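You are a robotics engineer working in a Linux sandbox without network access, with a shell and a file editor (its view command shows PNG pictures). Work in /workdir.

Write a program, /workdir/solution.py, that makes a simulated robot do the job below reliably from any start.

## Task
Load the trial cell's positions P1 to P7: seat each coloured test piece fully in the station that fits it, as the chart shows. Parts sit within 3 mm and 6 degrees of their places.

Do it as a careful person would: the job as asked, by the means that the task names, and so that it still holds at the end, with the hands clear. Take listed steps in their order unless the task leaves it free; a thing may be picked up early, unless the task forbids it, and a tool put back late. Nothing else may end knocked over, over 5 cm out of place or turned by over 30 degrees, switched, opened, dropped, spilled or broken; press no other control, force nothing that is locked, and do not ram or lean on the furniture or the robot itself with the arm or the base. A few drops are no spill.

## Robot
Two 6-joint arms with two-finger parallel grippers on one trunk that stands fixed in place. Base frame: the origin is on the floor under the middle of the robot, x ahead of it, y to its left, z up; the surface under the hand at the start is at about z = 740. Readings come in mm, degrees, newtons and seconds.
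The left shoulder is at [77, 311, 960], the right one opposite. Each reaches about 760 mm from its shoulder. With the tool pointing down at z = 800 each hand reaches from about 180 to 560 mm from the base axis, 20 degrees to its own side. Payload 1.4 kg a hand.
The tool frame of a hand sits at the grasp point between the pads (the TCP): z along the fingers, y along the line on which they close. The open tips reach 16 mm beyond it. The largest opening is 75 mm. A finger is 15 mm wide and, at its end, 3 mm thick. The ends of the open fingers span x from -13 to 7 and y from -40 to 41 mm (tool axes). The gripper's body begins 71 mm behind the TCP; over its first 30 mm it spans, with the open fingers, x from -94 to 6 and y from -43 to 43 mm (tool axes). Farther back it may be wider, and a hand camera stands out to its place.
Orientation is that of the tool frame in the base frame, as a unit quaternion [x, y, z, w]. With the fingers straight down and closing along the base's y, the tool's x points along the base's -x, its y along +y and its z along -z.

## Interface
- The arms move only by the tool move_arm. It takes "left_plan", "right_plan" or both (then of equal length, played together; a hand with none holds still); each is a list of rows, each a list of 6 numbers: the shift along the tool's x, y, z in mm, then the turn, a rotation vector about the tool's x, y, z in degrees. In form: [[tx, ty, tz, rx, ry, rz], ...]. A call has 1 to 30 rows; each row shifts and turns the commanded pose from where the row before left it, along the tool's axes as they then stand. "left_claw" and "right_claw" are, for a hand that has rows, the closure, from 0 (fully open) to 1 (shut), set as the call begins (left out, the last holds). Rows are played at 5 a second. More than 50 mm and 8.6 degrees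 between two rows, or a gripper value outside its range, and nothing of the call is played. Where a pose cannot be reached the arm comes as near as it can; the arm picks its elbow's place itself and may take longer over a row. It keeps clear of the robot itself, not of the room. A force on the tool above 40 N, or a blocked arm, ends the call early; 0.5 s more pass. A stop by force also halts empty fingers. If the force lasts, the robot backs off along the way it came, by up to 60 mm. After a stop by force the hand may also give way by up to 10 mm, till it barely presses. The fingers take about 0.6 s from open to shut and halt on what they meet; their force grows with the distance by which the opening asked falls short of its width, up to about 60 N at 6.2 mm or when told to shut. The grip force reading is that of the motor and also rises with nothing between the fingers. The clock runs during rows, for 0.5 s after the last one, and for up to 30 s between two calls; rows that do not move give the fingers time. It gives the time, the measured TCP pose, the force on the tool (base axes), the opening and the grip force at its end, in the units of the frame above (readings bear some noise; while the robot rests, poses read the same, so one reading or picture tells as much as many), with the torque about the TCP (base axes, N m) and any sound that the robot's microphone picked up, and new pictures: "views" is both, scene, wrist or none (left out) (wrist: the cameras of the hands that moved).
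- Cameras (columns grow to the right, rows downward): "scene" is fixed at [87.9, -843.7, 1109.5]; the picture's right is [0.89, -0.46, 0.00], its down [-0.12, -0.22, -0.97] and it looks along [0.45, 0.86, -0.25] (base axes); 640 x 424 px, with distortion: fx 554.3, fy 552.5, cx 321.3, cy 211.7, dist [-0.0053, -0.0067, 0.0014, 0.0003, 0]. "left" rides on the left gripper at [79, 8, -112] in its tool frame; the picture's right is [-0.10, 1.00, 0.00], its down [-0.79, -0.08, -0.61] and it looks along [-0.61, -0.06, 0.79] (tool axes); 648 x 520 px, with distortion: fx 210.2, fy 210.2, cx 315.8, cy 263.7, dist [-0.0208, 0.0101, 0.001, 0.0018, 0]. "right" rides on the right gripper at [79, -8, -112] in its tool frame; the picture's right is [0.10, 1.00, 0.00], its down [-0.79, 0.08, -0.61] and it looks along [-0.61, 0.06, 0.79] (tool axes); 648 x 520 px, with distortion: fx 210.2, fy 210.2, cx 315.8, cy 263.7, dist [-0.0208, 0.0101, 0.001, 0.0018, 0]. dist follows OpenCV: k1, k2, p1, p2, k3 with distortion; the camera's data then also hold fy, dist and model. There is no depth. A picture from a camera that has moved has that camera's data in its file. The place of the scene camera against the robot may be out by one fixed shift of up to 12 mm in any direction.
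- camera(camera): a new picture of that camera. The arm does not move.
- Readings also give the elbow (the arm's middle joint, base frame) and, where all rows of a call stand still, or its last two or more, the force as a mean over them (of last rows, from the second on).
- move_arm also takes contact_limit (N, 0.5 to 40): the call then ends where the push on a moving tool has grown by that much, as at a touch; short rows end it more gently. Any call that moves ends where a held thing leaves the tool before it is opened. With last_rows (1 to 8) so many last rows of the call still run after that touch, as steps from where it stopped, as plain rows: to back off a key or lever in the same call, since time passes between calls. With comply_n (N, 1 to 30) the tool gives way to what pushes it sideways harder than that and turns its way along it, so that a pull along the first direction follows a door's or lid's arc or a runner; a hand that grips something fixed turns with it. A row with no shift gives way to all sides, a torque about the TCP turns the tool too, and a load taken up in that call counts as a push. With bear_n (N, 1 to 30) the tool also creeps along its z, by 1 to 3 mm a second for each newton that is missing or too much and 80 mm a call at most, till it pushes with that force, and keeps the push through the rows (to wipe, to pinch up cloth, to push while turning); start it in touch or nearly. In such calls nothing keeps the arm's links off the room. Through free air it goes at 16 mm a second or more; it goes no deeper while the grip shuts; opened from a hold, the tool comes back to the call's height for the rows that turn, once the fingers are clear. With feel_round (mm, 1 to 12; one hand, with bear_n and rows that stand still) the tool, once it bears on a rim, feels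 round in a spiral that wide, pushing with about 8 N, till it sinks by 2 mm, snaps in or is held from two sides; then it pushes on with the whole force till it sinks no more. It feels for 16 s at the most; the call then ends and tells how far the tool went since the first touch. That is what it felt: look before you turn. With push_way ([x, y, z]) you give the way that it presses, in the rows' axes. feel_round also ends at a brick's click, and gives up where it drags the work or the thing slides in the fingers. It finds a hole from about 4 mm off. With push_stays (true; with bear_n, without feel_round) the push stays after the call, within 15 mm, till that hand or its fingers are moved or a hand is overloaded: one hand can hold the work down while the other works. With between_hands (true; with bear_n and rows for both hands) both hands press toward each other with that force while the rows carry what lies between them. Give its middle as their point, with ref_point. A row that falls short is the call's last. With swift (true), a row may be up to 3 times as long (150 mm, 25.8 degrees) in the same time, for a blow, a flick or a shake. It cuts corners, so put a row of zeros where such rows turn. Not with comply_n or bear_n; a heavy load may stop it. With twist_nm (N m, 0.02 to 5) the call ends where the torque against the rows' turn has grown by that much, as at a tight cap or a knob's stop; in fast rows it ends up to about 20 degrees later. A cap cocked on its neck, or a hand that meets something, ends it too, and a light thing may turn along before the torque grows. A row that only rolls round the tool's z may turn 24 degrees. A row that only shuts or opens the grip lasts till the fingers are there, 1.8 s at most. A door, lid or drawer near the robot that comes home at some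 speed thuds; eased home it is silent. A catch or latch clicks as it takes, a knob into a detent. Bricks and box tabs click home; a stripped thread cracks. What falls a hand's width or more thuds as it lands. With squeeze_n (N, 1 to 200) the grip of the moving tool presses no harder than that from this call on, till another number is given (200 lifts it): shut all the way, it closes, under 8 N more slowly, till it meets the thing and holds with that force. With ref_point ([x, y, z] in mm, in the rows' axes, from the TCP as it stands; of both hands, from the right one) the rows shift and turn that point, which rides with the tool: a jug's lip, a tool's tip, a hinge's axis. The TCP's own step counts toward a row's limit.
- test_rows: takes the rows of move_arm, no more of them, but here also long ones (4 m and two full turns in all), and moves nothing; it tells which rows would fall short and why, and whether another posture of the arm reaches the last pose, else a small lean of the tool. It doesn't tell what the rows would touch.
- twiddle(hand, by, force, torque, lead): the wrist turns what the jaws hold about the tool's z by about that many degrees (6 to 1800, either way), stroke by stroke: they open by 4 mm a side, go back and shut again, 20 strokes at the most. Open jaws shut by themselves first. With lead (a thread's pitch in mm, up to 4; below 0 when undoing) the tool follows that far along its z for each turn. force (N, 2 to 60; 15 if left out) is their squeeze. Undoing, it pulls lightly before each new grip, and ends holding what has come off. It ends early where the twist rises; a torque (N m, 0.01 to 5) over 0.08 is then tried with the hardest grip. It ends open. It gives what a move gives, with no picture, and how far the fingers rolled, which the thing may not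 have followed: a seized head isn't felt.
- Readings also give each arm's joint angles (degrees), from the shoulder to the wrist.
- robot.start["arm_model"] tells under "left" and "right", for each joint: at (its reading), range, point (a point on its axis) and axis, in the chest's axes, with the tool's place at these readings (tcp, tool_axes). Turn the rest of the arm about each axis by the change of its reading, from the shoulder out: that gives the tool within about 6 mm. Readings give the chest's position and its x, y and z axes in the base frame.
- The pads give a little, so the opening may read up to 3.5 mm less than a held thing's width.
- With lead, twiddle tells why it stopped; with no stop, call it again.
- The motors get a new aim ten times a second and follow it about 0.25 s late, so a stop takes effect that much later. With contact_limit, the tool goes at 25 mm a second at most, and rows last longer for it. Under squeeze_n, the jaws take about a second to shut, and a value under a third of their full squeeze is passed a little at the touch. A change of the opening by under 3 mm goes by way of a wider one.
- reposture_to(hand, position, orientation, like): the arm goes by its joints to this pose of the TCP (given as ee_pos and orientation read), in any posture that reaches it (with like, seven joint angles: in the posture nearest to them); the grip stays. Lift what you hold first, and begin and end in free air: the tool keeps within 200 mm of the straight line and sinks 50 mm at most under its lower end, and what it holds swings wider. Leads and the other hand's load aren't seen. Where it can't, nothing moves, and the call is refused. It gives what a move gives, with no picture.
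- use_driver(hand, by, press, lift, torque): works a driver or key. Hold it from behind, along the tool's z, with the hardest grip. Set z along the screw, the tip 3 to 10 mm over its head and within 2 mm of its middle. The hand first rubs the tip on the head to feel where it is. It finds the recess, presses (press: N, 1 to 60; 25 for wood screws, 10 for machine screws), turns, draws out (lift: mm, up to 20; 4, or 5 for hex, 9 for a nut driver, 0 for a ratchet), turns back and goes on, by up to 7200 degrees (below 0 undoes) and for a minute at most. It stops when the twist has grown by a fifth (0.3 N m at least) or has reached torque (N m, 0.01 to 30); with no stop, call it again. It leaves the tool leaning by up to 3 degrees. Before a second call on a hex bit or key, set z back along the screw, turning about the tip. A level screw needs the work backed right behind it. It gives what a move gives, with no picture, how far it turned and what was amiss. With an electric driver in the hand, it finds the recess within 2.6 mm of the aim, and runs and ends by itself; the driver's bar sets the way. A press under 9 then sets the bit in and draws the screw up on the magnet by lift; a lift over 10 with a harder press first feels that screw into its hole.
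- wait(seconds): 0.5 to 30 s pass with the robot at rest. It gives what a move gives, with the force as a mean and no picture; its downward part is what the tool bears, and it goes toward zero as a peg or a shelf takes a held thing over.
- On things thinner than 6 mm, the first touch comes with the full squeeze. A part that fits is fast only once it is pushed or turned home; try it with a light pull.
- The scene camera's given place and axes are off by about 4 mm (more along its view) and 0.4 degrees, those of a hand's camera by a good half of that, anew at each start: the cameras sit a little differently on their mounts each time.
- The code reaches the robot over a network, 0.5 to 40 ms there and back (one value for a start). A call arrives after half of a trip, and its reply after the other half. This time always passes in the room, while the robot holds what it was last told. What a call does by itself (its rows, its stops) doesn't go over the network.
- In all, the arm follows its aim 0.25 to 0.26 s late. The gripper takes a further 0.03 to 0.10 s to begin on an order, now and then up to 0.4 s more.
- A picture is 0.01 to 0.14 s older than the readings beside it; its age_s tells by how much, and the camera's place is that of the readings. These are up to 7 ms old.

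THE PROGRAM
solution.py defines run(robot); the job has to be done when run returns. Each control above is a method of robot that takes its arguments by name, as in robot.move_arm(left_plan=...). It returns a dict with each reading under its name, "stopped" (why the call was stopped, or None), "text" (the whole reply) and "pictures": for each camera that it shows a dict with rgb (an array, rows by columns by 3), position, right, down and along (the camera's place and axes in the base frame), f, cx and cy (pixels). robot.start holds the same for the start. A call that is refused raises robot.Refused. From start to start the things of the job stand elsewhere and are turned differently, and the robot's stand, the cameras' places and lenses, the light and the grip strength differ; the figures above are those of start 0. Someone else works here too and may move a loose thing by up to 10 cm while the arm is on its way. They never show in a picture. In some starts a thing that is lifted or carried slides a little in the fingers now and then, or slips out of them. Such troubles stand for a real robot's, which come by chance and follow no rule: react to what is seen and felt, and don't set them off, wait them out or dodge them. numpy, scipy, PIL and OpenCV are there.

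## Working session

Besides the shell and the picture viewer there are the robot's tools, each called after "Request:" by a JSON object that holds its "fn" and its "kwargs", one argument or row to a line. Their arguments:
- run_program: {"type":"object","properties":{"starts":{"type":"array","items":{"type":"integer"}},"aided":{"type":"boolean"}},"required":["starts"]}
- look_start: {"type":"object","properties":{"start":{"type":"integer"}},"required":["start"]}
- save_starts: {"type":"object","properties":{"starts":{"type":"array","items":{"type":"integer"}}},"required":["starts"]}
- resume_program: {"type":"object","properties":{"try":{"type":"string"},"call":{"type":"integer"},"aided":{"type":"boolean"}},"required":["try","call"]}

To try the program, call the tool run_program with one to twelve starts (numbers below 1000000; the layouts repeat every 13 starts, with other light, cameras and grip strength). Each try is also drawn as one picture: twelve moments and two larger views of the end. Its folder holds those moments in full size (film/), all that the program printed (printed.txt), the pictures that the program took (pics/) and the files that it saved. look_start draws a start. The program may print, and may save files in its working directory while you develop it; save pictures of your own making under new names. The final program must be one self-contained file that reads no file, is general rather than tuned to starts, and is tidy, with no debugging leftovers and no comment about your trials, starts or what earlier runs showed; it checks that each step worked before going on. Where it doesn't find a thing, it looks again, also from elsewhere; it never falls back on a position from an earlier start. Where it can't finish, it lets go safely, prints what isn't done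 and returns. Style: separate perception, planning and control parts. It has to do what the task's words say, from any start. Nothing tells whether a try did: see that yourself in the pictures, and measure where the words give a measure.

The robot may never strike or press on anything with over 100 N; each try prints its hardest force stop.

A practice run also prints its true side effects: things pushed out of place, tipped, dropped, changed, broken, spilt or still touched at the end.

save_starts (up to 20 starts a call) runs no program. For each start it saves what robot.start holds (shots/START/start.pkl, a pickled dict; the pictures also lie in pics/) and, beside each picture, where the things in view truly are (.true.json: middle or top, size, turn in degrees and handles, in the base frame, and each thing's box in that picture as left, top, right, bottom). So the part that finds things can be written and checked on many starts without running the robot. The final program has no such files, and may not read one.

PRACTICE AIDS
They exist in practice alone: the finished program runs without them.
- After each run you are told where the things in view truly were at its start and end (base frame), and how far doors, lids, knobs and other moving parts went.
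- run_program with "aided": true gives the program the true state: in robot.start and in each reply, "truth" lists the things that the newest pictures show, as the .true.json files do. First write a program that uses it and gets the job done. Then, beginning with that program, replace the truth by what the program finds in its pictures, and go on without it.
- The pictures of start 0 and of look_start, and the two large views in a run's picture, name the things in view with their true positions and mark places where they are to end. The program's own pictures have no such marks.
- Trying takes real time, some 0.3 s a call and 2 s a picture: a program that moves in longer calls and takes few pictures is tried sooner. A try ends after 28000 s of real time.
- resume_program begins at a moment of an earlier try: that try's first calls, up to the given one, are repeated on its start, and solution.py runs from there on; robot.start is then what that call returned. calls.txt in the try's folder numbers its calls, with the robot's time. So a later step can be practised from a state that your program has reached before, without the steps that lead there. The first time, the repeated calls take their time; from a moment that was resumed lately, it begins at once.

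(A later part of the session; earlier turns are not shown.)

```bash
cd /workdir && sed -n 330,600p src/30_vision.py
```

```text
def gravity_levers(hand, joints):
    """How far the hand's weight hangs out from joints 2, 3 and 4, against a middling posture."""
    elbow, bend, _, tool = arm_frames(hand, joints)
    points = np.stack([carry(tool, np.array([[-20., 0., -120.]]))[..., 0, :], elbow[..., :3, 3], bend[..., :3, 3]])
    heading = np.radians(-SIDES[hand] * joints[..., 0])
    weight, at_elbow, at_bend = dot((points - shoulder_of(hand))[..., :2], np.stack([np.cos(heading), np.sin(heading)], -1))
    return np.stack([(weight - SHOULDER_OUT) / 400, (weight - at_elbow) / 250, (weight - at_bend) / 100], -1)


# ---- finding the pieces

PIECE_QUALITY, HELD_QUALITY = .5, .72
WHOLE_TABLE = np.array([TABLE_X, TABLE_Y]).T


@dataclass
class Sighting:
    pose: np.ndarray
    score: float
    grain: float        # mm per pixel
    flat: bool = True   # whether the piece was taken to rest on a level floor

    @property
    def worth(self):
        return self.score - .08 * self.grain


def floor_under(x, y):
    """The level on which a loose piece would rest here."""
    return np.where((PLATE_X[0] < x) & (x < PLATE_X[1]) & (np.abs(y) < PLATE_Y[1]), 0., TABLE_LEVEL)


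def off_plate(points):
    """How far points lie beside the plate; 0 over it."""
    return PLATE.distance(points * [1, 1, 0])


def on_table(x, y):
    """Whether a loose piece may be here: on the table and not in the chart."""
    return (TABLE_X[0] < x) & (x < TABLE_X[1]) & (np.abs(y) < TABLE_Y[1]) & ((x < 230) | (np.abs(y) > 380))


def resting(piece, turn, x, y):
    """The pose of a piece that lies at this place under this turn."""
    return shift(x, y, floor_under(x, y) - carry(turn, piece.shape.corners)[:, Z].min()) @ turn


def stencil(view, piece, pose):
    """A mask of the piece's outline, and its corner in the picture."""
    outlines = [view.project(carry(pose, solid.corners)) for solid in piece.shape.solids]
    corner = np.floor(np.vstack(outlines).min(0))
    mask = np.zeros(np.clip(np.vstack(outlines).max(0) - corner + 2, 2, 400).astype(int)[::-1], np.float32)
    for outline in outlines:
        fill_hull(mask, outline - corner)
    return mask, corner


def colour_patches(view, piece, tint, area):
    """Places within the area where the picture has about a piece's worth of its colour."""
    patches = cv2.morphologyEx((tint > .5).astype(np.uint8), cv2.MORPH_OPEN, np.ones((2, 2)))
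    _, _, sizes, middles = cv2.connectedComponentsWithStats(cv2.morphologyEx(patches, cv2.MORPH_CLOSE, np.ones((3, 3))))
    places = []
    for size, uv in zip(sizes[1:, cv2.CC_STAT_AREA], middles[1:]):
        place = view.on_level(uv, TABLE_LEVEL + 22) if size > 15 else None
        if place is not None and on_table(*place[:2]) and (area[0] < place[:2]).all() and (place[:2] < area[1]).all():
            share = size / stencil(view, piece, resting(piece, EYE, *place[:2]))[0].sum().clip(1)
            if .15 < share < 3.5:
                places.append((abs(np.log(share)), place))
    return [place for _, place in sorted(places, key=lambda entry: entry[0])[:3]]


def coloured_guesses(view, piece, hidden, area):
    """Resting poses of a coloured piece, each with how well its outline covers the colour."""
    tint = view.marks_of(piece)[0]
    turns = [spin(Z, yaw) @ rest for k, rest in enumerate(piece.rests)
             for yaw in (np.arange(0, 180, 15.) if k else piece.yaws)]
    for middle in colour_patches(view, piece, tint, area):
        span = int(90 * view.focal[0] / max(carry(inv(view.pose), middle[None])[0, Z], 60)) + 6
        origin = np.round(view.project(middle[None])[0]) - span
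        window = np.stack(np.meshgrid(*[np.arange(2 * span)] * 2), -1) + origin
        inside = (window >= 0).all(-1) & (window < view.size).all(-1)
        colour, bare = (view.sample(image.astype(np.float32), window) * inside for image in (tint, (1 - tint) * ~hidden))
        guesses = []
        for turn in turns:
            pose = resting(piece, turn, *middle[:2])
            mask, corner = stencil(view, piece, pose)
            if max(mask.shape) >= 2 * span:
                continue
            hits, misses = (cv2.matchTemplate(image, mask, cv2.TM_CCORR) for image in (colour, bare))
            row, column = np.unravel_index((hits - .7 * misses).argmax(), hits.shape)
            near = colour[max(row - 6, 0):row + mask.shape[0] + 6, max(column - 6, 0):column + mask.shape[1] + 6]
            place = view.on_level(view.project(pose[None, :3, 3])[0] + origin + [column, row] - corner, pose[Z, 3])
            if place is not None:
                overlap = hits[row, column] / max(near.sum() + misses[row, column], .6 * mask.sum())
                guesses.append((overlap, resting(piece, turn, *place[:2])))
        yield from sorted(guesses, key=lambda guess: -guess[0])[:5]


def white_guesses(view, piece, hidden, area):
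    """Resting poses of the link: its top is brighter than all round it, with two dark holes if upright."""
    step, border = 2., 20
    xs, ys = (np.arange(low - border * step, high + border * step, step) for low, high in area.T)
    x, y = np.meshgrid(xs[border:-border], ys[border:-border], indexing="ij")
    brightness = np.where(hidden | view.cover(LABEL_CARDS, grow=1), np.nan, view.image.min(2) + 10)
    guesses = [], []
    for floor in (TABLE_LEVEL, 0.):
        light, shown = view.level_map(brightness, xs, ys, floor + 23)
        light = np.log(np.where(shown, light, np.nan))
        possible = on_table(x, y) & (floor_under(x, y) == floor)
        for yaw in np.arange(0, 180, 10.) if possible.any() else ():
            def at(*points):
                offsets = border + np.round(np.array(points) @ spin(Z, yaw)[:2, :2].T / step).astype(int)
                return np.array([light[i:i + x.shape[0], j:j + x.shape[1]] for i, j in offsets])

            def darker(points, contrast):
                return np.nan_to_num(np.clip((face - at(*points)) / contrast, -1, 1), nan=.3)

            face = at((0, 0), (7, 5), (7, -5), (-7, 5), (-7, -5)).min(0)
            ring = darker([(u, v) for u in (-22, 0, 22) for v in (-17, 17)] + [(-38, 0), (38, 0)], .1).mean(0)
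            upright = .55 * ring + .45 * darker([(-19, 0), (19, 0)], .3).min(0)
            lying = .9 * ring - darker([(-26, 0), (-17, 0), (17, 0), (26, 0)], .15).max(0).clip(0)
            for rest, score, found in zip(piece.rests, (upright, lying), guesses):
                score = cv2.blur(np.where(possible & np.isfinite(face), score, 0).astype(np.float32), (2, 2))
                best = np.unravel_index(score.argmax(), score.shape)
                found.append((score[best], resting(piece, spin(Z, yaw) @ rest, x[best], y[best])))
    return [guess for found in guesses for guess in sorted(found, key=lambda guess: -guess[0])[:5]]


def blockers_near(view, pose, others):
    """The solids of the cell and of other pieces that may hide a thing at this pose, in the camera's frame."""
    return [solid.placed(inv(view.pose)) for solid in (*CELL.solids, *others)
            if norm(solid.middle - pose[:3, 3]) < solid.radius + 200]


def refine_piece(view, piece, pose, covariance, reaches, others, tint, start=None):
    """Fits a piece that is near this pose in the cell; the covariance is in the cell's axes."""
    middle = shift(*pose[:3, 3])
    fit = fit_edges(view, piece.shape, inv(view.pose) @ middle, inv(middle) @ pose, covariance, reaches,
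                    blockers_near(view, pose, others), tint, start)
    return middle @ fit.change @ inv(middle) @ pose, fit


def colour_share(view, piece, pose, others, tint):
    """How much of what should show of a piece at this pose has its colour."""
    local = carry(inv(view.pose) @ pose, .75 * piece.shape.samples[0])
    local = local[view.shows(local)]
    for solid in (*view.robot, *blockers_near(view, pose, others)):
        local = local[~solid.hides(np.zeros(3), local)]
    return view.sample(tint, view.pixels(local)[None]).mean() if len(local) > 10 else 0.


def find_piece(view, piece, others=(), near=None, radius=130.):
    """The best sighting of a loose piece in this view, or None. Others are solids that may hide it."""
    area = WHOLE_TABLE if near is None else np.array([near[:2] - radius, near[:2] + radius])
    tint = view.tint(piece)
    hidden = view.robot_mask | view.cover([*CELL.solids, *RAIL_FRAME, *others], grow=1)
    sightings = []
    for likeness, guess in (white_guesses if tint is None else coloured_guesses)(view, piece, hidden, area):
        if likeness > .5:
            pose, fit = refine_piece(view, piece, guess, spread(8, 8, 1, .3, .3, 12), (5, 4, 3, 2, 2), others, tint)
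            grain = view.grain(pose)
            doubt = .06 * grain * (pose[Z, Z] < .9)
            if fit.quality > PIECE_QUALITY:
                sightings.append(Sighting(pose, (likeness + fit.quality) / 2 - doubt, grain))
    return max(sightings, key=lambda sighting: sighting.score, default=None)


# ---- finding a piece that may lean on something, from several views

class Silhouette:
    """What one view shows of a piece round a point: how far its colour reaches, and where it is not."""

    DIRECTIONS = circle(1, 16)

    def __init__(self, view, piece, middle, others):
        self.view, self.piece, self.grain = view, piece, view.grain(shift(*middle))
        sure, bare = view.marks_of(piece)
        eye, solids = view.pose[:3, 3], [*CELL.solids, *others]
        in_front = [solid for solid in solids if solid.distance(eye) < norm(middle - eye)]
        self.bare = (bare * ~(view.robot_mask | view.cover(in_front, grow=1))).astype(np.float32)
        patches = cv2.connectedComponents(cv2.morphologyEx((sure > .5).astype(np.uint8), cv2.MORPH_OPEN, np.ones((3, 3))))[1]
        near = np.setdiff1d(patches[view.cover([around([middle], 18)])], 0)
        pixels = np.argwhere(np.isin(patches, near))[:, ::-1]
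        self.reach = (pixels @ self.DIRECTIONS.T).max(0) if len(pixels) else None

    def misfit(self, poses):
        """By about how many millimetres the piece at these poses differs from what is seen."""
        shape = self.piece.shape
        inner = self.view.project(carry(poses, .85 * shape.samples[0][::4]))
        spill = self.view.sample(self.bare, inner.reshape(-1, *inner.shape[-2:])).mean(-1).reshape(poses.shape[:-2])
        if self.reach is None:
            return 12 * spill
        beyond = ((self.view.project(carry(poses, shape.corners)) @ self.DIRECTIONS.T).max(-2) - self.reach) * self.grain
        return 12 * spill + np.minimum(np.maximum(-beyond, .15 * beyond), 15).mean(-1)


def meeting_point(views, piece, place):
    """The point near a place on which the views agree that it has the piece's colour."""
    across = np.arange(-90, 91, 6.)
    points = np.stack(np.meshgrid(place[X] + across, place[Y] + across, np.arange(-4, 110, 6.)), -1).reshape(len(across), -1, 3)
    evidence = -.002 * points[..., Z]
    for view in views:
        size = int(24 / view.grain(shift(*place))) + 1
        local = carry(inv(view.pose), points)
        evidence += np.sqrt(view.sample(cv2.blur(view.marks_of(piece)[0], (size, size)), view.pixels(local)).clip(0)) * view.shows(local)
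    return points.reshape(-1, 3)[evidence.argmax()]


def tumbled_guesses(piece, middle, misfit):
    """Distinct poses of any turn near a point that have a low misfit, the best first."""
    random = np.random.default_rng(0)
    turns = Rotation.random(3000, random).as_rotvec(degrees=True)
    poses = pose_of(np.c_[middle + random.normal(0, 5, turns.shape), turns])
    poses = poses[np.argsort(misfit(poses))[:60]]
    for size in np.geomspace(6, .6, 16):
        changes = random.normal(0, size, (20, 1, 6)) * [1, 1, 1, 3, 3, 3] * np.sign(np.arange(20))[:, None, None]
        trials = poses @ pose_of(changes)
        poses = trials[misfit(trials).argmin(0), np.arange(len(poses))]
    guesses = []
    for pose in poses[np.argsort(misfit(poses))]:
        if all(norm(vector_of(inv(guess) @ piece.like(pose, guess)) / [1, 1, 1, 3, 3, 3]) > 5 for guess in guesses):
            guesses.append(pose)
    return guesses


def refine_jointly(views, piece, pose, others):
    """Fits a piece to the edges in several views at once; its pose and the quality of the fit."""
    tints = [view.tint(piece) for view in views]
    for size, reach in ((3, 6), (2, 4), (1, 3), (.3, 2)):
        freedom = spread(*size * np.array([1, 1, 1, 3, 3, 3]))
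        fits = [refine_piece(view, piece, pose, freedom, (reach, reach), others, tint)[1] for view, tint in zip(views, tints)]
        pull = sum((fit.information + inv(freedom)) @ vector_of(fit.change) for fit in fits)
        middle = shift(*pose[:3, 3])
        pose = middle @ pose_of(np.linalg.solve(sum(fit.information for fit in fits) + inv(freedom), pull)) @ inv(middle) @ pose
    return pose, sum(fit.quality * fit.count for fit in fits) / (sum(fit.count for fit in fits) + 20)


def locate_piece(views, piece, place, others):
    """A sighting of a piece that lies near a place in any way at all, or None."""
    middle = meeting_point(views, piece, place)
    silhouettes = [Silhouette(view, piece, middle, others) for view in views]
    if sum(silhouette.reach is not None for silhouette in silhouettes) < 2:
        return None

    def misfit(poses):
        return np.mean([silhouette.misfit(poses) for silhouette in silhouettes], 0)

    flat = [sighting.pose for sighting in filter(None, (find_piece(view, piece, others, middle, 50.) for view in views))]
    fits = [refine_jointly(views, piece, guess, others) for guess in flat + tumbled_guesses(piece, middle, misfit)[:25]]
    score, pose = max(((quality - .05 * misfit(pose[None])[0], pose) for pose, quality in fits), key=lambda fit: fit[0])
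    dbg("located", views, piece, pose, score, [(q, misfit(p[None])[0]) for p, q in fits])
    return Sighting(pose, score, views[0].grain(pose), flat=False) if score > .36 else None
```

```bash
cd /workdir && cat src/35_observer.py src/60_job.py
```

```text
def solids_of(places, without=None):
    return [solid.placed(pose) for piece, pose in places.items() if piece is not without
            for solid in piece.shape.solids]


def squared_up(piece, held, pinch):
    """The pose in the tool that a piece takes when the jaws close on it with this pinch."""
    lines = held[:3, :3] @ piece.symmetries[:, :3, :3] @ pinch.turn[:3, Y]
    line = lines[lines[:, Y].argmax()]
    axis = np.cross(line, EYE[:3, Y])
    turned = pose_of(np.r_[0, 0, 0, unit(axis) * np.degrees(np.arcsin(norm(axis)))]) @ held
    return moved(turned, [0, -turned[Y, 3], 0])


class Grasp:
    """The pose of a held piece in the tool, with its covariance about the piece's middle."""

    def __init__(self, pose, pinch):
        twist = np.r_[0, 0, 0, pose[:3, Z]] * (3 if pinch.on_corners else 0)
        self.pose = pose
        self.covariance = spread(1, .3, 1, .3, .6, .3) + np.outer(twist, twist)
        self.slide = spread(3, .4, 3, .4, 2.5, .4) + np.outer(twist, twist)

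    def update(self, seen, noise):
        """Takes in a measured change; one that is too large for chance means that the piece has slid."""
        slid = seen @ np.linalg.solve(self.covariance + noise, seen) > 16
        covariance = self.covariance + self.slide * (2 if slid else .002)
        gain, middle = covariance @ inv(covariance + noise), shift(*self.pose[:3, 3])
        self.pose = middle @ pose_of(gain @ seen) @ inv(middle) @ self.pose
        self.covariance = covariance - gain @ covariance
        return slid


class Observer:
    """Keeps what the cameras have told: the calibration and the places of the pieces."""

    def __init__(self, start, arms):
        self.arms, self.places, self.sightings = arms, {}, {}
        self.hints = {}     # where each piece was when it was lost from sight
        self.whites = {name: white_of(picture) for name, picture in start["pictures"].items()}
        self.mounts = {hand: find_mount(View(start["pictures"][hand], self.whites[hand]),
                                        tool_at(hand, arm.joints), arm.opening) for hand, arm in arms.items()}
        self.calibration = Calibration()
        self.scene_pose = None

    def view(self, camera, picture):
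        """A view whose pose is still the one that the robot gave, in the base frame."""
        view = View(picture, self.whites[camera])
        solids = list(STAND)
        for hand, arm in self.arms.items():
            links = arm_solids(hand, arm.joints + self.calibration.joint_error(hand, arm.joints))
            solids += links[:1] if hand == camera else links
        if camera in self.arms:
            arm, mount = self.arms[camera], self.mounts[camera]
            view.pose = self.calibration.cell @ self.calibration.tool(camera, arm.joints, arm.lag) @ mount
            view.robot = [solid.placed(inv(mount)) for solid in hand_solids(arm.opening)]
        view.robot += [solid.placed(inv(view.pose)) for solid in solids]
        return view

    def guess_cell(self, views):
        """Starts the calibration from the blue plate that these base-frame views show."""
        level = shift(400, 0, PLATE_ABOVE_FLOOR)
        for view in views:
            view.pose = inv(level) @ view.pose
        self.calibration.restart(level @ plate_guesses(views, 700, np.arange(-90, 91, 3), 1)[0])

    def scene_view(self, picture):
        view = self.view("scene", picture)
        view.pose = inv(self.calibration.cell) @ view.pose
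        if self.scene_pose is None:
            quality, pose = search_cell(view, 40, np.arange(-4, 5, 2))
            self.scene_pose = pose if quality > CELL_QUALITY else None
        if self.scene_pose is not None:
            view.pose, view.registered = self.scene_pose, True
        return view

    def hand_view(self, hand, picture, piece=None, held=None, learn=True):
        """A view from a hand, which may hold a piece, fitted to the cell where enough of that shows."""
        arm, mount, view = self.arms[hand], self.mounts[hand], self.view(hand, picture)
        expected, covariance = self.calibration.camera(hand, arm.joints, arm.lag, mount)
        view.pose, start = expected, None
        blockers = [solid.placed(inv(expected)) for solid in solids_of(self.places, piece)]
        if piece is not None:
            blockers += [solid.placed(inv(mount) @ held) for solid in piece.shape.solids]
        doubt = np.sqrt(np.diag(covariance)[3:].max())
        if doubt > 1:
            quality, pose = search_cell(view, 120, np.arange(-15, 16, 3))
            start = vector_of(inv(pose) @ expected) if quality > CELL_QUALITY else None
        for looseness, reaches in ((1, (5, 3, 2, 2)), (25, (14, 10, 7, 5, 3, 2, 2))):
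            fit = fit_edges(view, CELL, EYE, inv(expected), looseness * covariance, reaches, blockers, start=start)
            wanted = CELL_QUALITY + .12 * ramp(fit.count, 1200, 400) * (looseness > 1)
            view.registered = fit.quality > wanted and fit.count > (200 if doubt > 1 else 80)
            if view.registered or fit.count < 200:
                break
        dbg("view", self, hand, view, fit, expected, picture)
        if view.registered:
            view.pose = expected @ inv(fit.change)
            if learn:
                self.calibration.add(hand, arm.joints, arm.lag, mount, view.pose, fit.information)
        return view

    def knows(self, hand):
        return bool(self.calibration.sightings[hand])

    def spot(self, view, piece, anywhere=False):
        """Looks for a loose piece near its last place, or anywhere; returns the sighting."""
        last = self.places.get(piece)
        near = None if anywhere or last is None else last[:3, 3]
        sighting = find_piece(view, piece, solids_of(self.places, piece), near)
        dbg("spot", view, piece, sighting)
        return sighting if sighting and sighting.score > (.78 if piece.hue is None else .66) else None

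    def track(self, view, piece):
        """A close sighting of a piece that should still be where it was last seen, or None.

        One that lies hidden among the stations is taken to be as it was."""
        pose, fit = refine_piece(view, piece, self.places[piece], spread(3, 3, .7, .3, .3, 3), (7, 5, 3, 2, 2),
                                 solids_of(self.places, piece), view.tint(piece))
        tracked = Sighting(pose, fit.quality * (fit.count > 25), view.grain(pose), self.lies_flat(piece))
        dbg("track", view, piece, tracked)
        if not tracked.flat and fit.count < 50:
            return self.sightings[piece]
        if tracked.score > (HELD_QUALITY if tracked.flat else PIECE_QUALITY):
            return tracked
        return self.spot(view, piece) or (tracked if tracked.score > PIECE_QUALITY + .05 else None)

    def find_again(self, view, piece):
        """A sighting of a piece that was noted before and may have been moved since, or None."""
        if piece.in_station(self.places[piece]):
            return self.sightings[piece] if self.check_station(view, piece) else None
        return (self.lies_flat(piece) and self.spot(view, piece)) or self.track(view, piece)

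    def lies_flat(self, piece):
        return piece not in self.sightings or self.sightings[piece].flat

    def glimpses(self, view, piece):
        """Places where a view shows something of a piece's colour, the likeliest first."""
        marks = view.marks_of(piece)[0] * ~view.cover(solids_of(self.places, piece), grow=2)
        places = colour_patches(view, piece, marks, WHOLE_TABLE)
        if piece.hue is None:
            places = [place for place in places if view.grain(shift(*place)) < 2]
        dbg("glimpses", piece.name, places)
        return sorted(places, key=lambda place: norm(place - self.hints.get(piece, place)))

    def locate(self, views, piece, place):
        """Notes a piece that these views show near a place, in whatever way it lies."""
        sighting = locate_piece(views, piece, place, solids_of(self.places, piece))
        if sighting:
            self.note(piece, sighting)

    def take_note(self, view, pieces, anywhere=False):
        """Updates the places of these loose pieces from a view, where it is the better witness."""
        for piece in filter(self.lies_flat, pieces):
            new, old = self.spot(view, piece, anywhere), self.sightings.get(piece)
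            if new is None:
                continue
            elsewhere = old is not None and norm(new.pose[:3, 3] - old.pose[:3, 3]) > 40
            if old is None or new.worth > old.worth or (elsewhere and not anywhere and new.score > .85):
                self.note(piece, new)

    def look_for(self, view, piece):
        """Notes a piece if a view shows it in its station or anywhere else."""
        if not self.check_station(view, piece):
            self.take_note(view, [piece], anywhere=True)

    def note(self, piece, sighting):
        self.places[piece], self.sightings[piece] = sighting.pose, sighting

    def forget(self, piece):
        if piece in self.places:
            self.hints[piece] = self.places.pop(piece)[:3, 3]
        self.sightings.pop(piece, None)

    def refine_grasp(self, view, hand, piece, grasp):
        """Brings what is known of a held piece's pose in the tool up to date with a picture."""
        mount, tint, middle = self.mounts[hand], view.tint(piece), shift(*grasp.pose[:3, 3])
        near = [solid.placed(inv(view.pose)) for solid in (*CELL.solids, *solids_of(self.places, piece))]

        def fit_from(start, reaches):
            return fit_edges(view, piece.shape, inv(mount) @ middle, inv(middle) @ grasp.pose, grasp.slide, reaches,
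                             near, tint, start)

        fit = fit_from(None, (5, 3, 2, 2))
        if fit.quality < HELD_QUALITY:
            fits = [fit_from((x, 0, z, 0, 0, 0), (5, 4, 3, 2, 2)) for x in (-5, 0, 5) for z in (-4, 0, 5, 11)]
            other = max(fits, key=lambda fit: fit.quality - .004 * norm(vector_of(fit.change)))
            fit = other if other.quality > fit.quality + .06 else fit
        slid = None
        if fit.quality > PIECE_QUALITY and fit.count > 25:
            sight = np.r_[unit(middle[:3, 3] - mount[:3, 3]), 0, 0, 0]
            noise = 3 * inv(fit.information + inv(grasp.slide)) + .7 * np.outer(sight, sight)
            noise += spread(.2, .2, .2, .5, 2, .5)
            slid = grasp.update(vector_of(fit.change), noise)
        dbg("held", self, view, hand, piece, grasp, fit, slid)

    def check_station(self, view, piece):
        """Looks whether a piece stands in its station, at whatever depth, and notes it if so."""
        others, tint, sightings = solids_of(self.places, piece), view.tint(piece), []
        axes = np.kron(np.eye(2), piece.seat[:3, :3])
        freedom = axes @ spread(.4, .4, 5, 5 if piece.rolls else 1, 1, 1) @ axes.T
        rolls = (0, -15, 15) if piece.rolls else (0,)
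        for height, roll in product(np.arange(0, piece.stroke + 3, 5), rolls if view.registered else ()):
            pose, fit = refine_piece(view, piece, piece.seat @ shift(z=height) @ spin(X, roll), freedom,
                                     (5, 4, 3, 2, 2), others, tint)
            likeness = fit.quality if tint is None else colour_share(view, piece, pose, others, tint)
            if likeness > .62 and fit.quality > .45 and fit.count > 25 and piece.in_station(pose):
                score = (likeness + fit.quality) / 2 - .003 * abs(piece.off_seat(pose)[Z])
                sightings.append(Sighting(pose, score, view.grain(pose)))
        if sightings:
            self.note(piece, max(sightings, key=lambda sighting: sighting.score))
        dbg("station", view, piece, self.sightings[piece] if sightings else None)
        return bool(sightings)


# ============================================================================================= job

SEATED, SQUARE = 2.2, 5.    # height over its seat and turn from it up to which a piece counts as home
ATTEMPTS = 6
SEARCH_SLANTS = (0, 25, -25) * 5


class Job:
    def __init__(self, robot):
        self.robot = robot
        arms = {hand: Arm(robot, hand) for hand in SIDES}
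        self.observer = Observer(robot.start, arms)
        self.places = self.observer.places
        self.planner = Planner(self.observer.calibration, self.places)
        self.hands = {hand: Hand(arm, self.observer, self.planner) for hand, arm in arms.items()}

    def seated(self, piece):
        if piece not in self.places or not piece.in_station(self.places[piece]):
            return False
        off = piece.off_seat(self.places[piece])
        return off[Z] < SEATED and norm(off[3:]) < SQUARE

    @property
    def loose(self):
        return [piece for piece in PIECES if not self.seated(piece)]

    def use(self, name):
        """Hands the work to one arm; the other one goes out of its way."""
        if any(hand.piece for hand in self.hands.values()):
            raise Mishap("a hand still holds a piece")
        self.hands[other_hand(name)].park()
        return self.hands[name]

    # ---- looking

    def scene_view(self):
        return self.observer.scene_view(self.robot.camera(camera="scene")["pictures"]["scene"])

    def look_at(self, name, target, distance, turn=0., lean=20.):
        """A view of a point from one hand, or None if the arm cannot get one."""
        tool = self.planner.viewpoint(name, target, distance, turn, lean)
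        if tool is None:
            return None
        hand = self.use(name)
        hand.travel(tool, 50.)
        hand.arm.open(FULL_OPENING)
        return hand.look()

    def look_near(self, target, distance, turn=0., lean=20.):
        """A view of a point from the nearest hand that can get one, or None."""
        views = (self.look_at(name, target, distance, turn, lean) for name in self.planner.nearest_first(target))
        return next(filter(None, views), None)

    def survey(self):
        """Finds the cell, calibrates each arm on it and notes where the pieces stand."""
        pictures = self.robot.start["pictures"]
        self.observer.guess_cell([self.observer.view(name, picture) for name, picture in pictures.items()])
        for name in SIDES:
            self.observer.hand_view(name, pictures[name])
        for name, side in SIDES.items():
            for target, turn, lean in (((110, 0, 0), 0, 35), ((-40, 150 * side, 0), 50 * side, 10),
                                       ((30, 330 * side, 0), -40 * side, 25)):
                view = self.attempt(self.look_at, name, target, 220, turn, lean)
                if view and self.observer.knows(name):
                    self.observer.take_note(view, PIECES, anywhere=True)
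        self.planner.hands = [name for name in SIDES if self.observer.knows(name)]
        dbg("surveyed", self)

    def views_for(self, piece, slant):
        """Views in which a lost piece may show: where it was last, then the whole table."""
        hint = self.observer.hints.get(piece)
        places = [] if hint is None else [((*hint[:2], 0), 120, turn) for turn in (0, 45, -45)]
        places += [((x, y, 0), 200, 0) for y in (0, 250, -250, 480, -480) for x in (30, -180)]
        for count, (target, distance, turn) in enumerate(places):
            yield self.attempt(self.look_near, target, distance, turn + slant)
            if count == 0:
                yield self.scene_view()

    def plainly_seen(self, piece):
        """Whether a piece is known to be home, or to lie on the open table with nothing to lean on."""
        return self.seated(piece) or (piece in self.places and off_plate(self.places[piece][:3, 3]) > 45)

    def examine(self, piece, place, slant):
        """Looks at a place from three sides, as a piece may lie there in any way."""
        views = []
        for turn, lean in ((0, 0), (50, 25), (-50, 25)):
            view = self.attempt(self.look_near, (*place[:2], 10), 110, turn + slant, lean)
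            if view:
                views.append(view)
                self.observer.look_for(view, piece)
            if self.plainly_seen(piece):
                return
        self.observer.locate(views, piece, place)

    def search(self, piece, slant):
        examined = []
        for view in filter(None, self.views_for(piece, slant)):
            self.observer.look_for(view, piece)
            for place in [self.places[piece][:3, 3]] if piece in self.places else self.observer.glimpses(view, piece):
                if not self.plainly_seen(piece) and all(norm(place - other) > 40 for other in examined):
                    examined.append(place)
                    self.examine(piece, place, slant)
                if piece in self.places:
                    return
        raise Mishap(f"the {piece.name} is nowhere to be seen")

    def neighbours(self, piece):
        """The other loose pieces near a piece, the nearest first."""
        gaps = {other: norm(self.places[other][:3, 3] - self.places[piece][:3, 3]) for other in self.places
                if other is not piece and not other.in_station(self.places[other])}
        return [other for other in sorted(gaps, key=gaps.get) if gaps[other] < 200]

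    def scout(self, piece):
        """Takes a closer look at the pieces round a piece, if any was seen only from afar."""
        sightings = self.observer.sightings
        for other in self.neighbours(piece):
            if other in sightings and sightings[other].grain > 1.35:
                view = self.look_near(self.places[other][:3, 3], 110)
                if view:
                    self.observer.take_note(view, [piece, *self.neighbours(piece)])

    def confirm(self, piece, views=()):
        """Looks at a piece in its station, from one side after another, till it is seen to be home."""
        self.observer.forget(piece)
        further = (self.look_near(piece.seat[:3, 3], 90, turn, 45) for turn in (25, -25))
        for view in filter(None, chain(views, further)):
            if self.observer.check_station(view, piece) and self.seated(piece):
                return

    def inspect(self):
        """Looks over the loaded stations once more."""
        doubtful = [piece for piece in PIECES if self.seated(piece)]
        for piece in doubtful[1::3]:
            view = self.look_near(piece.seat[:3, 3], 130) if piece in doubtful else None
            if view:
                doubtful = [other for other in doubtful if view.grain(other.seat) > 1.4
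                            or not (self.observer.check_station(view, other) and self.seated(other))]
        for piece in doubtful:
            self.confirm(piece)

    # ---- handling

    def approach(self, piece, planning, plan):
        """Brings a hand over a piece, wherever that has got to meanwhile; returns the plan for it."""
        for _ in range(ATTEMPTS):
            if plan is None:
                raise Mishap(f"no grip reaches the {piece.name}")
            dbg("plan", self, piece, plan)
            hand, planned = self.use(plan.hand), self.places[piece]
            hand.travel(moved(plan.tool, HOVER * way_out(plan.tool, plan.upward)))
            hand.arm.open(plan.pinch.opening)
            view = hand.look()
            self.observer.take_note(view, self.neighbours(piece))
            sighting = self.observer.find_again(view, piece)
            if sighting is None:
                self.observer.forget(piece)
                raise Mishap(f"the {piece.name} is not where it was")
            self.observer.note(piece, sighting)
            change = sighting.pose @ inv(piece.like(planned, sighting.pose))
            adapted = change @ plan.tool
            if norm(adapted[:3, 3] - plan.tool[:3, 3]) < 10 and norm(vector_of(change)[3:]) < 8:
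                room, plan.tool = self.planner.grasp_room(plan, piece), adapted
                if self.planner.grasp_room(plan, piece) > min(room - 1, LEAST_CLEARANCE - .5):
                    return plan
            plan = planning(piece)
        raise Mishap(f"the {piece.name} does not stay put")

    def transfer(self, piece, planning, plan):
        """One pick and place, with a look at where the piece has ended."""
        plan = self.approach(piece, planning, plan)
        hand = self.hands[plan.hand]
        hand.pick(piece, plan)
        if plan.goal is None:
            hand.insert()
            self.confirm(piece, [hand.look()])
        else:
            hand.put_down(plan.goal)
            self.observer.take_note(hand.look(), [piece])

    def advance(self, piece):
        """Does the next thing that brings a piece nearer to its seat; tells whether there was one."""
        self.scout(piece)
        plan = self.planner.plan_transfer(piece)
        blocker = self.planner.blocker_of(piece, plan, self.neighbours(piece))
        dbg("blocker", blocker)
        if blocker:
            self.transfer(blocker, self.planner.plan_shift, self.planner.plan_shift(blocker))
        elif plan:
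            self.transfer(piece, self.planner.plan_transfer, plan)
        else:
            print(f"no grip reaches the {piece.name}")
        dbg("NOTE no grip" if not (blocker or plan) else "blocker", None)
        return bool(blocker or plan)

    def free_hands(self):
        """Draws both hands into free air; a piece that is still held is set down on the table."""
        for hand in self.hands.values():
            hand.back_off()
        for hand in self.hands.values():
            if hand.piece is not None:
                hand.put_down()

    def attempt(self, step, *arguments):
        """The result of a step; after a mishap the hands are got free and the result is None."""
        for action in (partial(step, *arguments), *[self.free_hands] * 4):
            try:
                return action()
            except (Mishap, self.robot.Refused, ValueError, cv2.error) as mishap:
                dbg("MISHAP", mishap)
                print(mishap)

    def load(self, piece):
        """Goes on with a piece till it is seated. After a mishap it is looked for anew, from other sides."""
        went_well, dead_ends = True, 0
        for slant in SEARCH_SLANTS:
            if not (went_well and piece in self.places):
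                self.observer.forget(piece)
                self.attempt(self.search, piece, slant)
            if self.seated(piece):
                return
            went_well = piece in self.places and self.attempt(self.advance, piece)
            dead_ends += went_well is False
            if dead_ends == 3:
                return

    def run(self):
        self.survey()
        for _ in range(2):
            for piece in self.loose:
                self.load(piece)
            self.attempt(self.inspect)
            if not self.loose:
                break
        for hand in self.hands.values():
            self.attempt(hand.park)
        missing = ", ".join(piece.name for piece in self.loose)
        print(f"Not done: not seated are {missing}." if missing else "All seven pieces are seated.")


def run(robot):
    dbg("start", robot)
    Job(robot).run()
```

```bash
cd /workdir && cat src/50_control.py src/55_hand.py
```

```text
# ========================================================================================= control

STIFFNESS = np.array([1400., 1400., 1400., 700., 175., 175.])   # N mm per degree
FRICTION = np.array([.45, 1.47, .88, .93, .82, .78])  # how far a command must lead each joint to keep it going
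SHAKE = np.array([1.22, 1.22, -1.25, 1.13, 1.22, 1.03])   # the lead that starts it, in parts of that
SHOULDER_ONLY, WRIST_ONLY = np.array([0, 1, 0, 0, 0, 0]), np.array([0, 0, 0, 1, 1, 1])
TAP_GAIN = np.array([1, 1, 1, .55, .4, .33])          # turn of a joint per degree by which a tap exceeds its friction
CREEP = .9      # a joint that gives this much under taps on others is not commanded as it is taken to be
ASTRAY = 1.7    # a joint this far from its aim is held back, or its command is not what it is taken for
STILL = [0.] * 6


def resampled(path, costs, parts):
    """Points at these fractions of a path, measured by the costs of its steps."""
    way = np.r_[0, np.cumsum(costs + 1e-9)]
    return np.stack([np.interp(parts * way[-1], way, column) for column in path.T], -1)


def joints_in(reply, hand):
    """The joint angles that best fit both the rounded angles and the noisy pose of a reply."""
    tool = shift(*reply[f"{hand}_ee_pos"])
    tool[:3, :3] = Rotation.from_quat(reply[f"{hand}_orientation"]).as_matrix()
    joints = np.delete(reply[f"{hand}_joint angles"], 2)
    miss, slopes = with_slopes(lambda trials: vector_of(inv(tool) @ tool_at(hand, trials)), joints)
    return joints - least_squares(slopes, miss, [.15] * 3 + [.07] * 3, [.03] * 6)


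class Arm:
    """One soft arm, driven by its joint readings against the friction in its joints."""

    def __init__(self, robot, hand):
        self.robot, self.hand = robot, hand
        self.droop = np.array([0, .25, .3, 0, 0, 0])       # where the joints come to rest, from the command
        self.taps = np.tile([1., 1., 1., 1.3, 1.05, 1.], (2, 1))   # the least tap that turns each joint, either way
        self.weight, self.gripped = 0., None               # of the held piece, and the opening on it
        self.read(robot.start)
        self.anchor()

    @property
    def lag(self):
        return np.clip(self.joints - self.command, -2 * FRICTION, 2 * FRICTION)

    @property
    def has_lost(self):
        return self.gripped is not None and self.opening < self.gripped / 2

    def bend(self, joints, force):
        """How far the joints give under a force on the tool (N, base axes)."""
        slopes = with_slopes(lambda trials: tool_at(self.hand, trials)[..., :3, 3], joints)[1]
        return np.degrees(force @ slopes) / STIFFNESS

    def friction(self, joints):
        """The joints' friction, which grows with the load on them."""
        loads = np.insert(np.ones(joints.shape[:-1] + (4,)), [1, 1], gravity_levers(self.hand, joints)[..., :2], axis=-1)
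        return FRICTION * np.maximum(loads, .6) + .17 * np.abs(self.bend(joints, self.weight * UP))

    def rest_command(self, joints):
        """The command under which the joints stand at these angles with no help from friction."""
        return joints - self.droop - self.bend(joints, -self.weight * UP)

    # ---- talking to the robot

    def read(self, reply):
        self.joints, self.opening = joints_in(reply, self.hand), reply[f"{self.hand}_gripper_width"]
        self.reply = reply

    def anchor(self):
        """Sets the commanded pose, which the robot does not tell and a stop changes, to a known one."""
        for _ in range(2):
            position, turn, joints = (self.reply[f"{self.hand}_{key}"] for key in ("ee_pos", "orientation", "joint angles"))
            turn = np.round(turn, 2)
            self.commanded = shift(*position)
            self.commanded[:3, :3] = Rotation.from_quat(turn).as_matrix()
            with suppress(self.robot.Refused):
                self.read(self.robot.reposture_to(hand=self.hand, position=position, orientation=turn.tolist(), like=joints))
            dbg("anchor", self)
            if not self.reply["stopped"]:
                break
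        self.command = joints_for(self.hand, self.commanded)

    def send(self, rows, **options):
        for first in range(0, len(rows), 30):
            self.read(self.robot.move_arm(**{f"{self.hand}_plan": rows[first:first + 30]}, **options))
            dbg("sent", self)
            if self.reply["stopped"]:
                raise Mishap(f"the {self.hand} arm was stopped: {self.reply['stopped']}")
        if self.has_lost:
            raise Mishap(f"the {self.hand} hand has lost its piece")

    def play(self, commands):
        """Sends joint commands, one a row. The robot keeps two decimals of a row, so these are summed."""
        commands = np.clip(commands, JOINT_RANGE[0] - [0, 0, 4, 0, 0, 0], JOINT_RANGE[1])
        rows = []
        for aim in tool_at(self.hand, commands):
            start = self.commanded
            change = vector_of(inv(start) @ aim)
            count = int(max(norm(change[:3]) / 49, norm(change[3:]) / 8.4)) + 1
            for part in range(1, count + 1):
                rows.append(vector_of(inv(self.commanded) @ start @ pose_of(change * part / count)).round(2).tolist())
                self.commanded = self.commanded @ pose_of(rows[-1])
        self.command = commands[-1]
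        self.send(rows)

    # ---- moving against friction

    def follow(self, path, speed=1.):
        """Goes along a joint path, with the commands leading by what friction takes; tells whether it arrived."""
        steps = np.diff(tool_at(self.hand, path)[:, :3, 3], axis=0)
        costs = np.maximum(norm(steps, axis=1) / 30, norm(np.diff(path, axis=0), axis=1) / 5.5) / speed
        count = int(costs.sum()) + 4
        pace = np.minimum(np.minimum(np.arange(count) + 1, np.arange(count)[::-1] + .5), 3)
        aims = resampled(path, costs, np.r_[0, np.cumsum(pace)] / pace.sum())
        ways = np.clip(np.diff(aims, axis=0) / (.03 * pace[:, None]), -1, 1)
        commands = self.rest_command(aims[1:]) + ways * self.friction(aims[1:])
        self.play(np.vstack([commands, commands[-1]]))
        dbg("follow", self, path, ways[-1])
        arrived = np.abs(self.joints - path[-1]).max() < ASTRAY
        if not arrived:
            dbg("NOTE astray", self.joints - path[-1])
            self.anchor()
        return arrived

    def shake(self, joints, strengths, force=0 * UP):
        """Stays at these joint angles, or presses from them, with a shake that frees the joints from friction."""
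        beats = np.r_[strengths * (-1) ** (np.arange(len(strengths)) // 2), 0]
        self.play(self.rest_command(joints) + self.bend(joints, force) + beats[:, None] * SHAKE * self.friction(joints))
        dbg("shake", self, joints, strengths, force)

    def settle(self, joints):
        """Comes to rest at these joint angles, in free air."""
        self.shake(joints, np.linspace(1.25, .55, 12))
        if np.abs(self.joints - joints).max() < ASTRAY:
            self.droop = np.clip(self.droop + .25 * np.clip(self.joints - joints, -.6, .6), -1, 1)
        else:
            dbg("NOTE astray in settle", self.joints - joints)
            self.anchor()

    def tap(self, change):
        """Turns the wrist joints a little by one short pulse, and learns how hard a pulse must be."""
        change = np.clip(change, -.6, .6) * WRIST_ONLY * (np.abs(change) > .05)
        way, before, rest = np.sign(change), self.joints, self.rest_command(self.joints)
        which = (way > 0).astype(int), np.arange(6)
        self.play(np.array([rest + way * self.taps[which] + change / TAP_GAIN, rest + change]))
        dbg("tap", self, change, self.taps[which], before)
        short = np.clip(.6 * way * (before + change - self.joints) / TAP_GAIN, -.4, .4)
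        self.taps[which] = np.clip(self.taps[which] + short, .5, 2.2)

    def swing(self, angle):
        """Turns the shoulder alone, slowly; friction holds the other joints as they are."""
        aims = self.joints + np.linspace(0, angle, int(abs(angle) / .35) + 3)[:, None] * SHOULDER_ONLY
        self.play(self.rest_command(aims) + np.sign(angle) * self.friction(aims) * SHOULDER_ONLY)
        dbg("swing", self, angle, aims[0])

    def relax(self):
        """Stops pressing, and shakes off the strain that friction keeps in the arm."""
        self.shake(self.joints, np.linspace(1., .3, 8))

    def open(self, opening):
        self.weight, self.gripped = 0., None
        self.send([STILL], **{f"{self.hand}_claw": 1 - min(opening / FULL_OPENING, 1)})

    def grip(self):
        self.send([STILL], **{f"{self.hand}_claw": 1.})

    def picture(self):
        return self.robot.camera(camera=self.hand)["pictures"][self.hand]


CARRYING_PACE = .4

# Where a piece is offered to its station, one try after another: along the line of sight, across it, and turned.
TRIES = [(0, 0, 0), (0, 0, 0), (1.8, 0, 0), (-1.8, 0, 0), (0, 0, 3), (0, 0, -3), (0, 1.5, 0), (0, -1.5, 0),
         (3.4, 0, 0), (-3.4, 0, 0)]


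class Hand:
    """An arm that works in the cell's frame, guided by its camera."""

    def __init__(self, arm, observer, planner):
        self.name, self.arm, self.observer, self.planner = arm.hand, arm, observer, planner
        self.calibration = observer.calibration
        self.trim = np.zeros(6)     # what the last picture showed the calibration to be off by, here
        self.piece = None           # the piece in the jaws
        self.grasp = None           # how it sits there
        self.pinch = None           # the way in which the jaws last closed

    @property
    def held(self):
        return self.grasp and self.grasp.pose

    @property
    def tool(self):
        return self.tool_for(self.arm.joints)

    def tool_for(self, joints):
        return self.calibration.tool(self.name, joints + self.trim, self.arm.lag)

    def readings_for(self, tool):
        joints = self.calibration.readings_for(self.name, tool) - self.trim
        if np.isnan(joints).any() or joint_room(joints).min() < -4:
            raise Mishap(f"the {self.name} hand cannot reach its aim")
        return joints

    def look(self, touching=False):
        """Takes a picture; measures in it where the hand is and how its piece sits in the jaws."""
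        view = self.observer.hand_view(self.name, self.arm.picture(), self.piece, self.held, not touching)
        seen = joints_for(self.name, self.calibration.cell @ view.pose @ inv(self.observer.mounts[self.name]))
        known = self.arm.joints + self.calibration.joint_error(self.name, self.arm.joints, self.arm.lag)
        self.trim = np.nan_to_num(seen - known)
        if self.piece is not None:
            self.observer.refine_grasp(view, self.name, self.piece, self.grasp)
        return view

    # ---- coarse moves

    def travel_to_joints(self, joints, margin=TRAVEL_CLEARANCE):
        self.trim = np.zeros(6)
        for _ in range(3):
            if np.abs(joints - self.arm.joints).max() < 2:
                return
            self.arm.anchor()
            ends = self.name, self.arm.joints, joints, self.arm.opening
            if (self.arm.follow(self.planner.carrying_route(*ends, self.piece, self.held), CARRYING_PACE) if self.piece
                    else self.arm.follow(self.planner.route(*ends, margin=margin))):
                return
        raise Mishap(f"the {self.name} arm does not get to its aim")

    def travel(self, tool, margin=TRAVEL_CLEARANCE):
        self.trim = np.zeros(6)
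        self.travel_to_joints(self.readings_for(tool), margin)

    def park(self):
        self.travel_to_joints(PARKED)

    def stride(self, tool):
        """Goes straight to a pose, to a few millimetres."""
        self.arm.follow(self.readings_for(line_between(self.tool, tool)), .5)

    def withdraw(self, distance, upward=UP):
        """Draws the hand straight back, as far as the arm allows."""
        path = self.calibration.readings_for(self.name, line_between(self.tool, moved(self.tool, distance * upward)))
        path = path[:1 + np.cumprod(joint_room(path[1:]) > 0).sum()] - self.trim
        if len(path) > 1:
            self.arm.follow(path, .5)

    # ---- fine moves. The shoulder swings a spot on the tool along an arc, and taps on the wrist shift that arc.

    def miss(self, aim, spot, joints=None):
        """Shift and turn of the tool from its aim, at a spot and in its axes; the spot's z is the way up."""
        return vector_of(inv(spot) @ self.tool_for(self.arm.joints if joints is None else joints) @ inv(aim) @ spot)

    def arc(self, aim, spot):
        """The change of shoulder and wrist that leads to the aim, and how far the shoulder alone would miss it."""
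        miss, slopes = with_slopes(partial(self.miss, aim, spot), self.arm.joints)
        joints = self.arm.joints - SHOULDER_ONLY * miss[Z] / slopes[Z, 1]
        miss, slopes = with_slopes(partial(self.miss, aim, spot), joints)
        change = least_squares(slopes, -miss, (.2, .2, .2, 2, 2, 2), (0, 30, 0, 3, 3, .7))
        return joints + change - self.arm.joints, miss - slopes[:, 1] * miss[Z] / slopes[Z, 1]

    def tap_in(self, aim, spot, slack):
        start = self.arm.joints
        for _ in range(10):
            change, miss = self.arc(aim, spot)
            if norm(miss[:2]) < slack:
                return
            self.arm.tap(change)
            if np.abs(self.arm.joints - start)[:3].max() > CREEP:
                dbg("NOTE creep", self.arm.joints - start)
                return self.arm.anchor()

    def nudge(self, aim, across, along):
        """Corrects the hand's place in free air till it is this near to its aim, across and along the way up."""
        spot, extra = shift(*aim[:3, 3]), 0.
        for _ in range(4):
            miss = self.miss(aim, spot)
            if norm(miss[:3]) > 14 or norm(miss[3:]) > 4:
                self.stride(aim)
            self.tap_in(aim, spot, across)
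            if abs(self.miss(aim, spot)[Z]) < along:
                return
            angle = self.arc(aim, spot)[0][1]
            extra = extra * (extra * angle > 0) + min(.15 * np.sign(angle), 0)
            self.arm.swing(np.clip(angle + extra, -3, 3))
            extra += .2 * np.sign(angle)

    # ---- picking

    def sight(self, piece):
        """Looks at the piece that the hand is about to take; its pose."""
        last, sighting = self.observer.places[piece], self.observer.track(self.look(), piece)
        if sighting is None:
            raise Mishap(f"the {piece.name} is no longer where it was")
        sighting.pose = piece.like(sighting.pose, last)
        self.observer.note(piece, sighting)
        if norm(sighting.pose[:3, 3] - last[:3, 3]) > 12 or norm(vector_of(inv(last) @ sighting.pose)[3:]) > 15:
            raise Mishap(f"the {piece.name} has moved")
        return sighting.pose

    def reach(self, piece, plan):
        """Comes down round a piece from the hover over it; returns the piece's pose in the tool."""
        pose = self.observer.places[piece]
        relative, upward = inv(pose) @ plan.tool, way_out(plan.tool, plan.upward)
        top = (carry(pose, piece.shape.corners) - plan.tool[:3, 3]) @ upward
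        for height, across, along in ((top.max() + FINGER_TIP + 8, 2., 6.), (0, 1., 2.2)):
            self.stride(moved(pose @ relative, (height + 2) * upward))
            for _ in range(3):
                self.nudge(moved(pose @ relative, height * upward), across, along)
                pose = self.sight(piece)
                aim = moved(pose @ relative, height * upward)
                miss = self.miss(aim, shift(*aim[:3, 3]))
                dbg("pick", piece, height, miss)
                if norm(miss[:2]) < across + along / 2 + .5 and abs(miss[Z]) < along + .8:
                    break
        return inv(self.tool) @ pose

    def pick(self, piece, plan):
        before = self.reach(piece, plan)
        self.pinch = plan.pinch
        self.arm.grip()
        dbg("gripped", self, piece, plan, before)
        if not .6 * plan.pinch.width < self.arm.opening < plan.pinch.width + 6:
            raise Mishap(f"the jaws did not close on the {piece.name}")
        self.piece, self.arm.gripped, self.arm.weight = piece, self.arm.opening, piece.weight
        self.grasp = Grasp(squared_up(piece, before, plan.pinch), plan.pinch)
        self.observer.forget(piece)
        self.withdraw(HOVER, plan.upward)
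        self.look()

    # ---- placing

    def come_over(self, goal, height, upward):
        """Carries the piece over its goal; returns the like pose that suits the way it is held."""
        for _ in range(3):
            pose = self.planner.plan_placing(self.name, self.piece, self.held, self.pinch, goal)[0]
            if pose is None:
                raise Mishap(f"the {self.piece.name} cannot be placed as it is held")
            planned = self.held
            self.travel(moved(pose, height * upward) @ inv(planned))
            self.look()
            slide = vector_of(self.held @ inv(planned))
            if norm(slide[:3]) < 3 and norm(slide[3:]) < 4:
                break
        return pose

    def line_up(self, pose, spot, slack):
        """Holds the piece a little over a pose, on the arc along which the shoulder will bring it there."""
        for _ in range(3):
            aim = pose @ inv(self.held)
            joints = self.readings_for(aim)
            slopes = with_slopes(partial(self.miss, aim, spot), joints)[1]
            joints = joints + SHOULDER_ONLY * MOUTH_GAP / slopes[Z, 1]
            if norm(self.tool_for(joints)[:3, 3] - self.tool[:3, 3]) > 8:
                self.stride(self.tool_for(joints))
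            self.arm.settle(joints)
            for _ in range(4):
                self.look()
                aim = pose @ inv(self.held)
                miss, gap = self.arc(aim, spot)[1], self.miss(aim, spot)[Z]
                dbg("line_up", self, np.r_[miss[:2], gap, miss[3:]])
                if norm(miss[:2]) > 6 or norm(miss[3:]) > 2 + slack or not 3 < gap < 3 * MOUTH_GAP:
                    break
                if norm(miss[:2]) < slack + .4:
                    return
                self.tap_in(aim, spot, slack)

    def lower(self, pose, spot):
        """Swings the piece down to a pose, or till it touches."""
        aim = pose @ inv(self.held)
        for beyond in (3, 5):
            if self.miss(aim, spot)[Z] > 1.5:
                miss, slopes = with_slopes(partial(self.miss, aim, spot), self.arm.joints)
                self.arm.swing(-(miss[Z] + beyond) / slopes[Z, 1])
        dbg("lowered", self, self.miss(aim, spot))

    def press(self, pose, spot, force):
        """Pushes the piece toward a pose, shaking it; returns how far over that it ends."""
        aim, upward = pose @ inv(self.held), spot[:3, Z]
        height = max(self.miss(aim, spot)[Z] - 4, 0)
        self.arm.shake(self.readings_for(moved(aim, height * upward)), np.r_[.5, .5, np.full(8, 1.)],
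                       -force * self.calibration.cell[:3, :3] @ upward)
        dbg("pressed", self, self.miss(aim, spot))
        return self.miss(aim, spot)[Z]

    def let_go(self, upward):
        self.observer.places[self.piece] = self.tool @ self.held
        self.arm.weight = 0.
        self.arm.relax()
        self.piece = self.grasp = None
        self.arm.open(self.pinch.release)
        self.withdraw(HOVER, way_out(self.tool, upward))

    def put_down(self, goal=None):
        """Stands the held piece on the table, at the goal if one is given."""
        goal = self.planner.plan_rest(self.name, self.piece, self.held, self.pinch)[0] if goal is None else goal
        if goal is None:
            raise Mishap(f"there is no place to set the {self.piece.name} down")
        pose = self.come_over(goal, HOVER, UP)
        spot = shift(*pose[:2, 3], floor_under(*pose[:2, 3]))
        self.line_up(pose, spot, 2.)
        self.lower(pose, spot)
        self.press(pose, spot, 1.5)
        self.let_go(UP)

    def insert(self):
        """Puts the held piece into its station, pushes it home and lets go."""
        piece = self.piece
        seat = self.come_over(piece.seat, piece.stroke + OVER_STATION, piece.axis)
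        foot = piece.seat @ shift(z=piece.shape.corners[:, Z].min())
        depth = (piece.stroke - 1) * piece.axis
        sight = way_across((self.tool @ self.observer.mounts[self.name])[:3, 3] - foot[:3, 3], piece.axis)
        for along, across, turn in TRIES:
            offset = along * sight + across * np.cross(piece.axis, sight)
            pose, spot = moved(seat @ spin(Z, turn), offset), moved(foot, offset)
            self.line_up(moved(pose, depth), moved(spot, depth), .45)
            self.lower(moved(pose, depth), moved(spot, depth))
            height = np.inf
            for force in (2, 3, 4, 6, 8):
                before, height = height, self.press(pose, spot, force)
                if height < .7 or (before - height < .5 and not 2.5 < height < piece.stroke - 4):
                    break
            self.look(touching=True)
            dbg("inside", self, self.miss(seat @ inv(self.held), foot))
            if self.miss(seat @ inv(self.held), foot)[Z] < piece.stroke / 2:
                return self.let_go(piece.axis)
            self.withdraw(piece.stroke + MOUTH_GAP - height, piece.axis)
        raise Mishap(f"the {piece.name} does not go into its station")

    def back_off(self):
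        """After a mishap: draws the hand into free air, with its piece if it still has it."""
        self.arm.anchor()
        if self.piece is not None and self.arm.has_lost:
            self.observer.hints[self.piece] = (self.tool @ self.held)[:3, 3]
            self.piece = self.grasp = self.arm.gripped = None
            self.arm.weight = 0.
        elif self.piece is None and self.pinch and self.arm.opening < self.pinch.release - 5:
            self.arm.open(self.pinch.release)
        if self.tool[Z, 3] < 170:
            self.withdraw(HOVER, way_out(self.tool, UP) if self.piece is None else UP)
```

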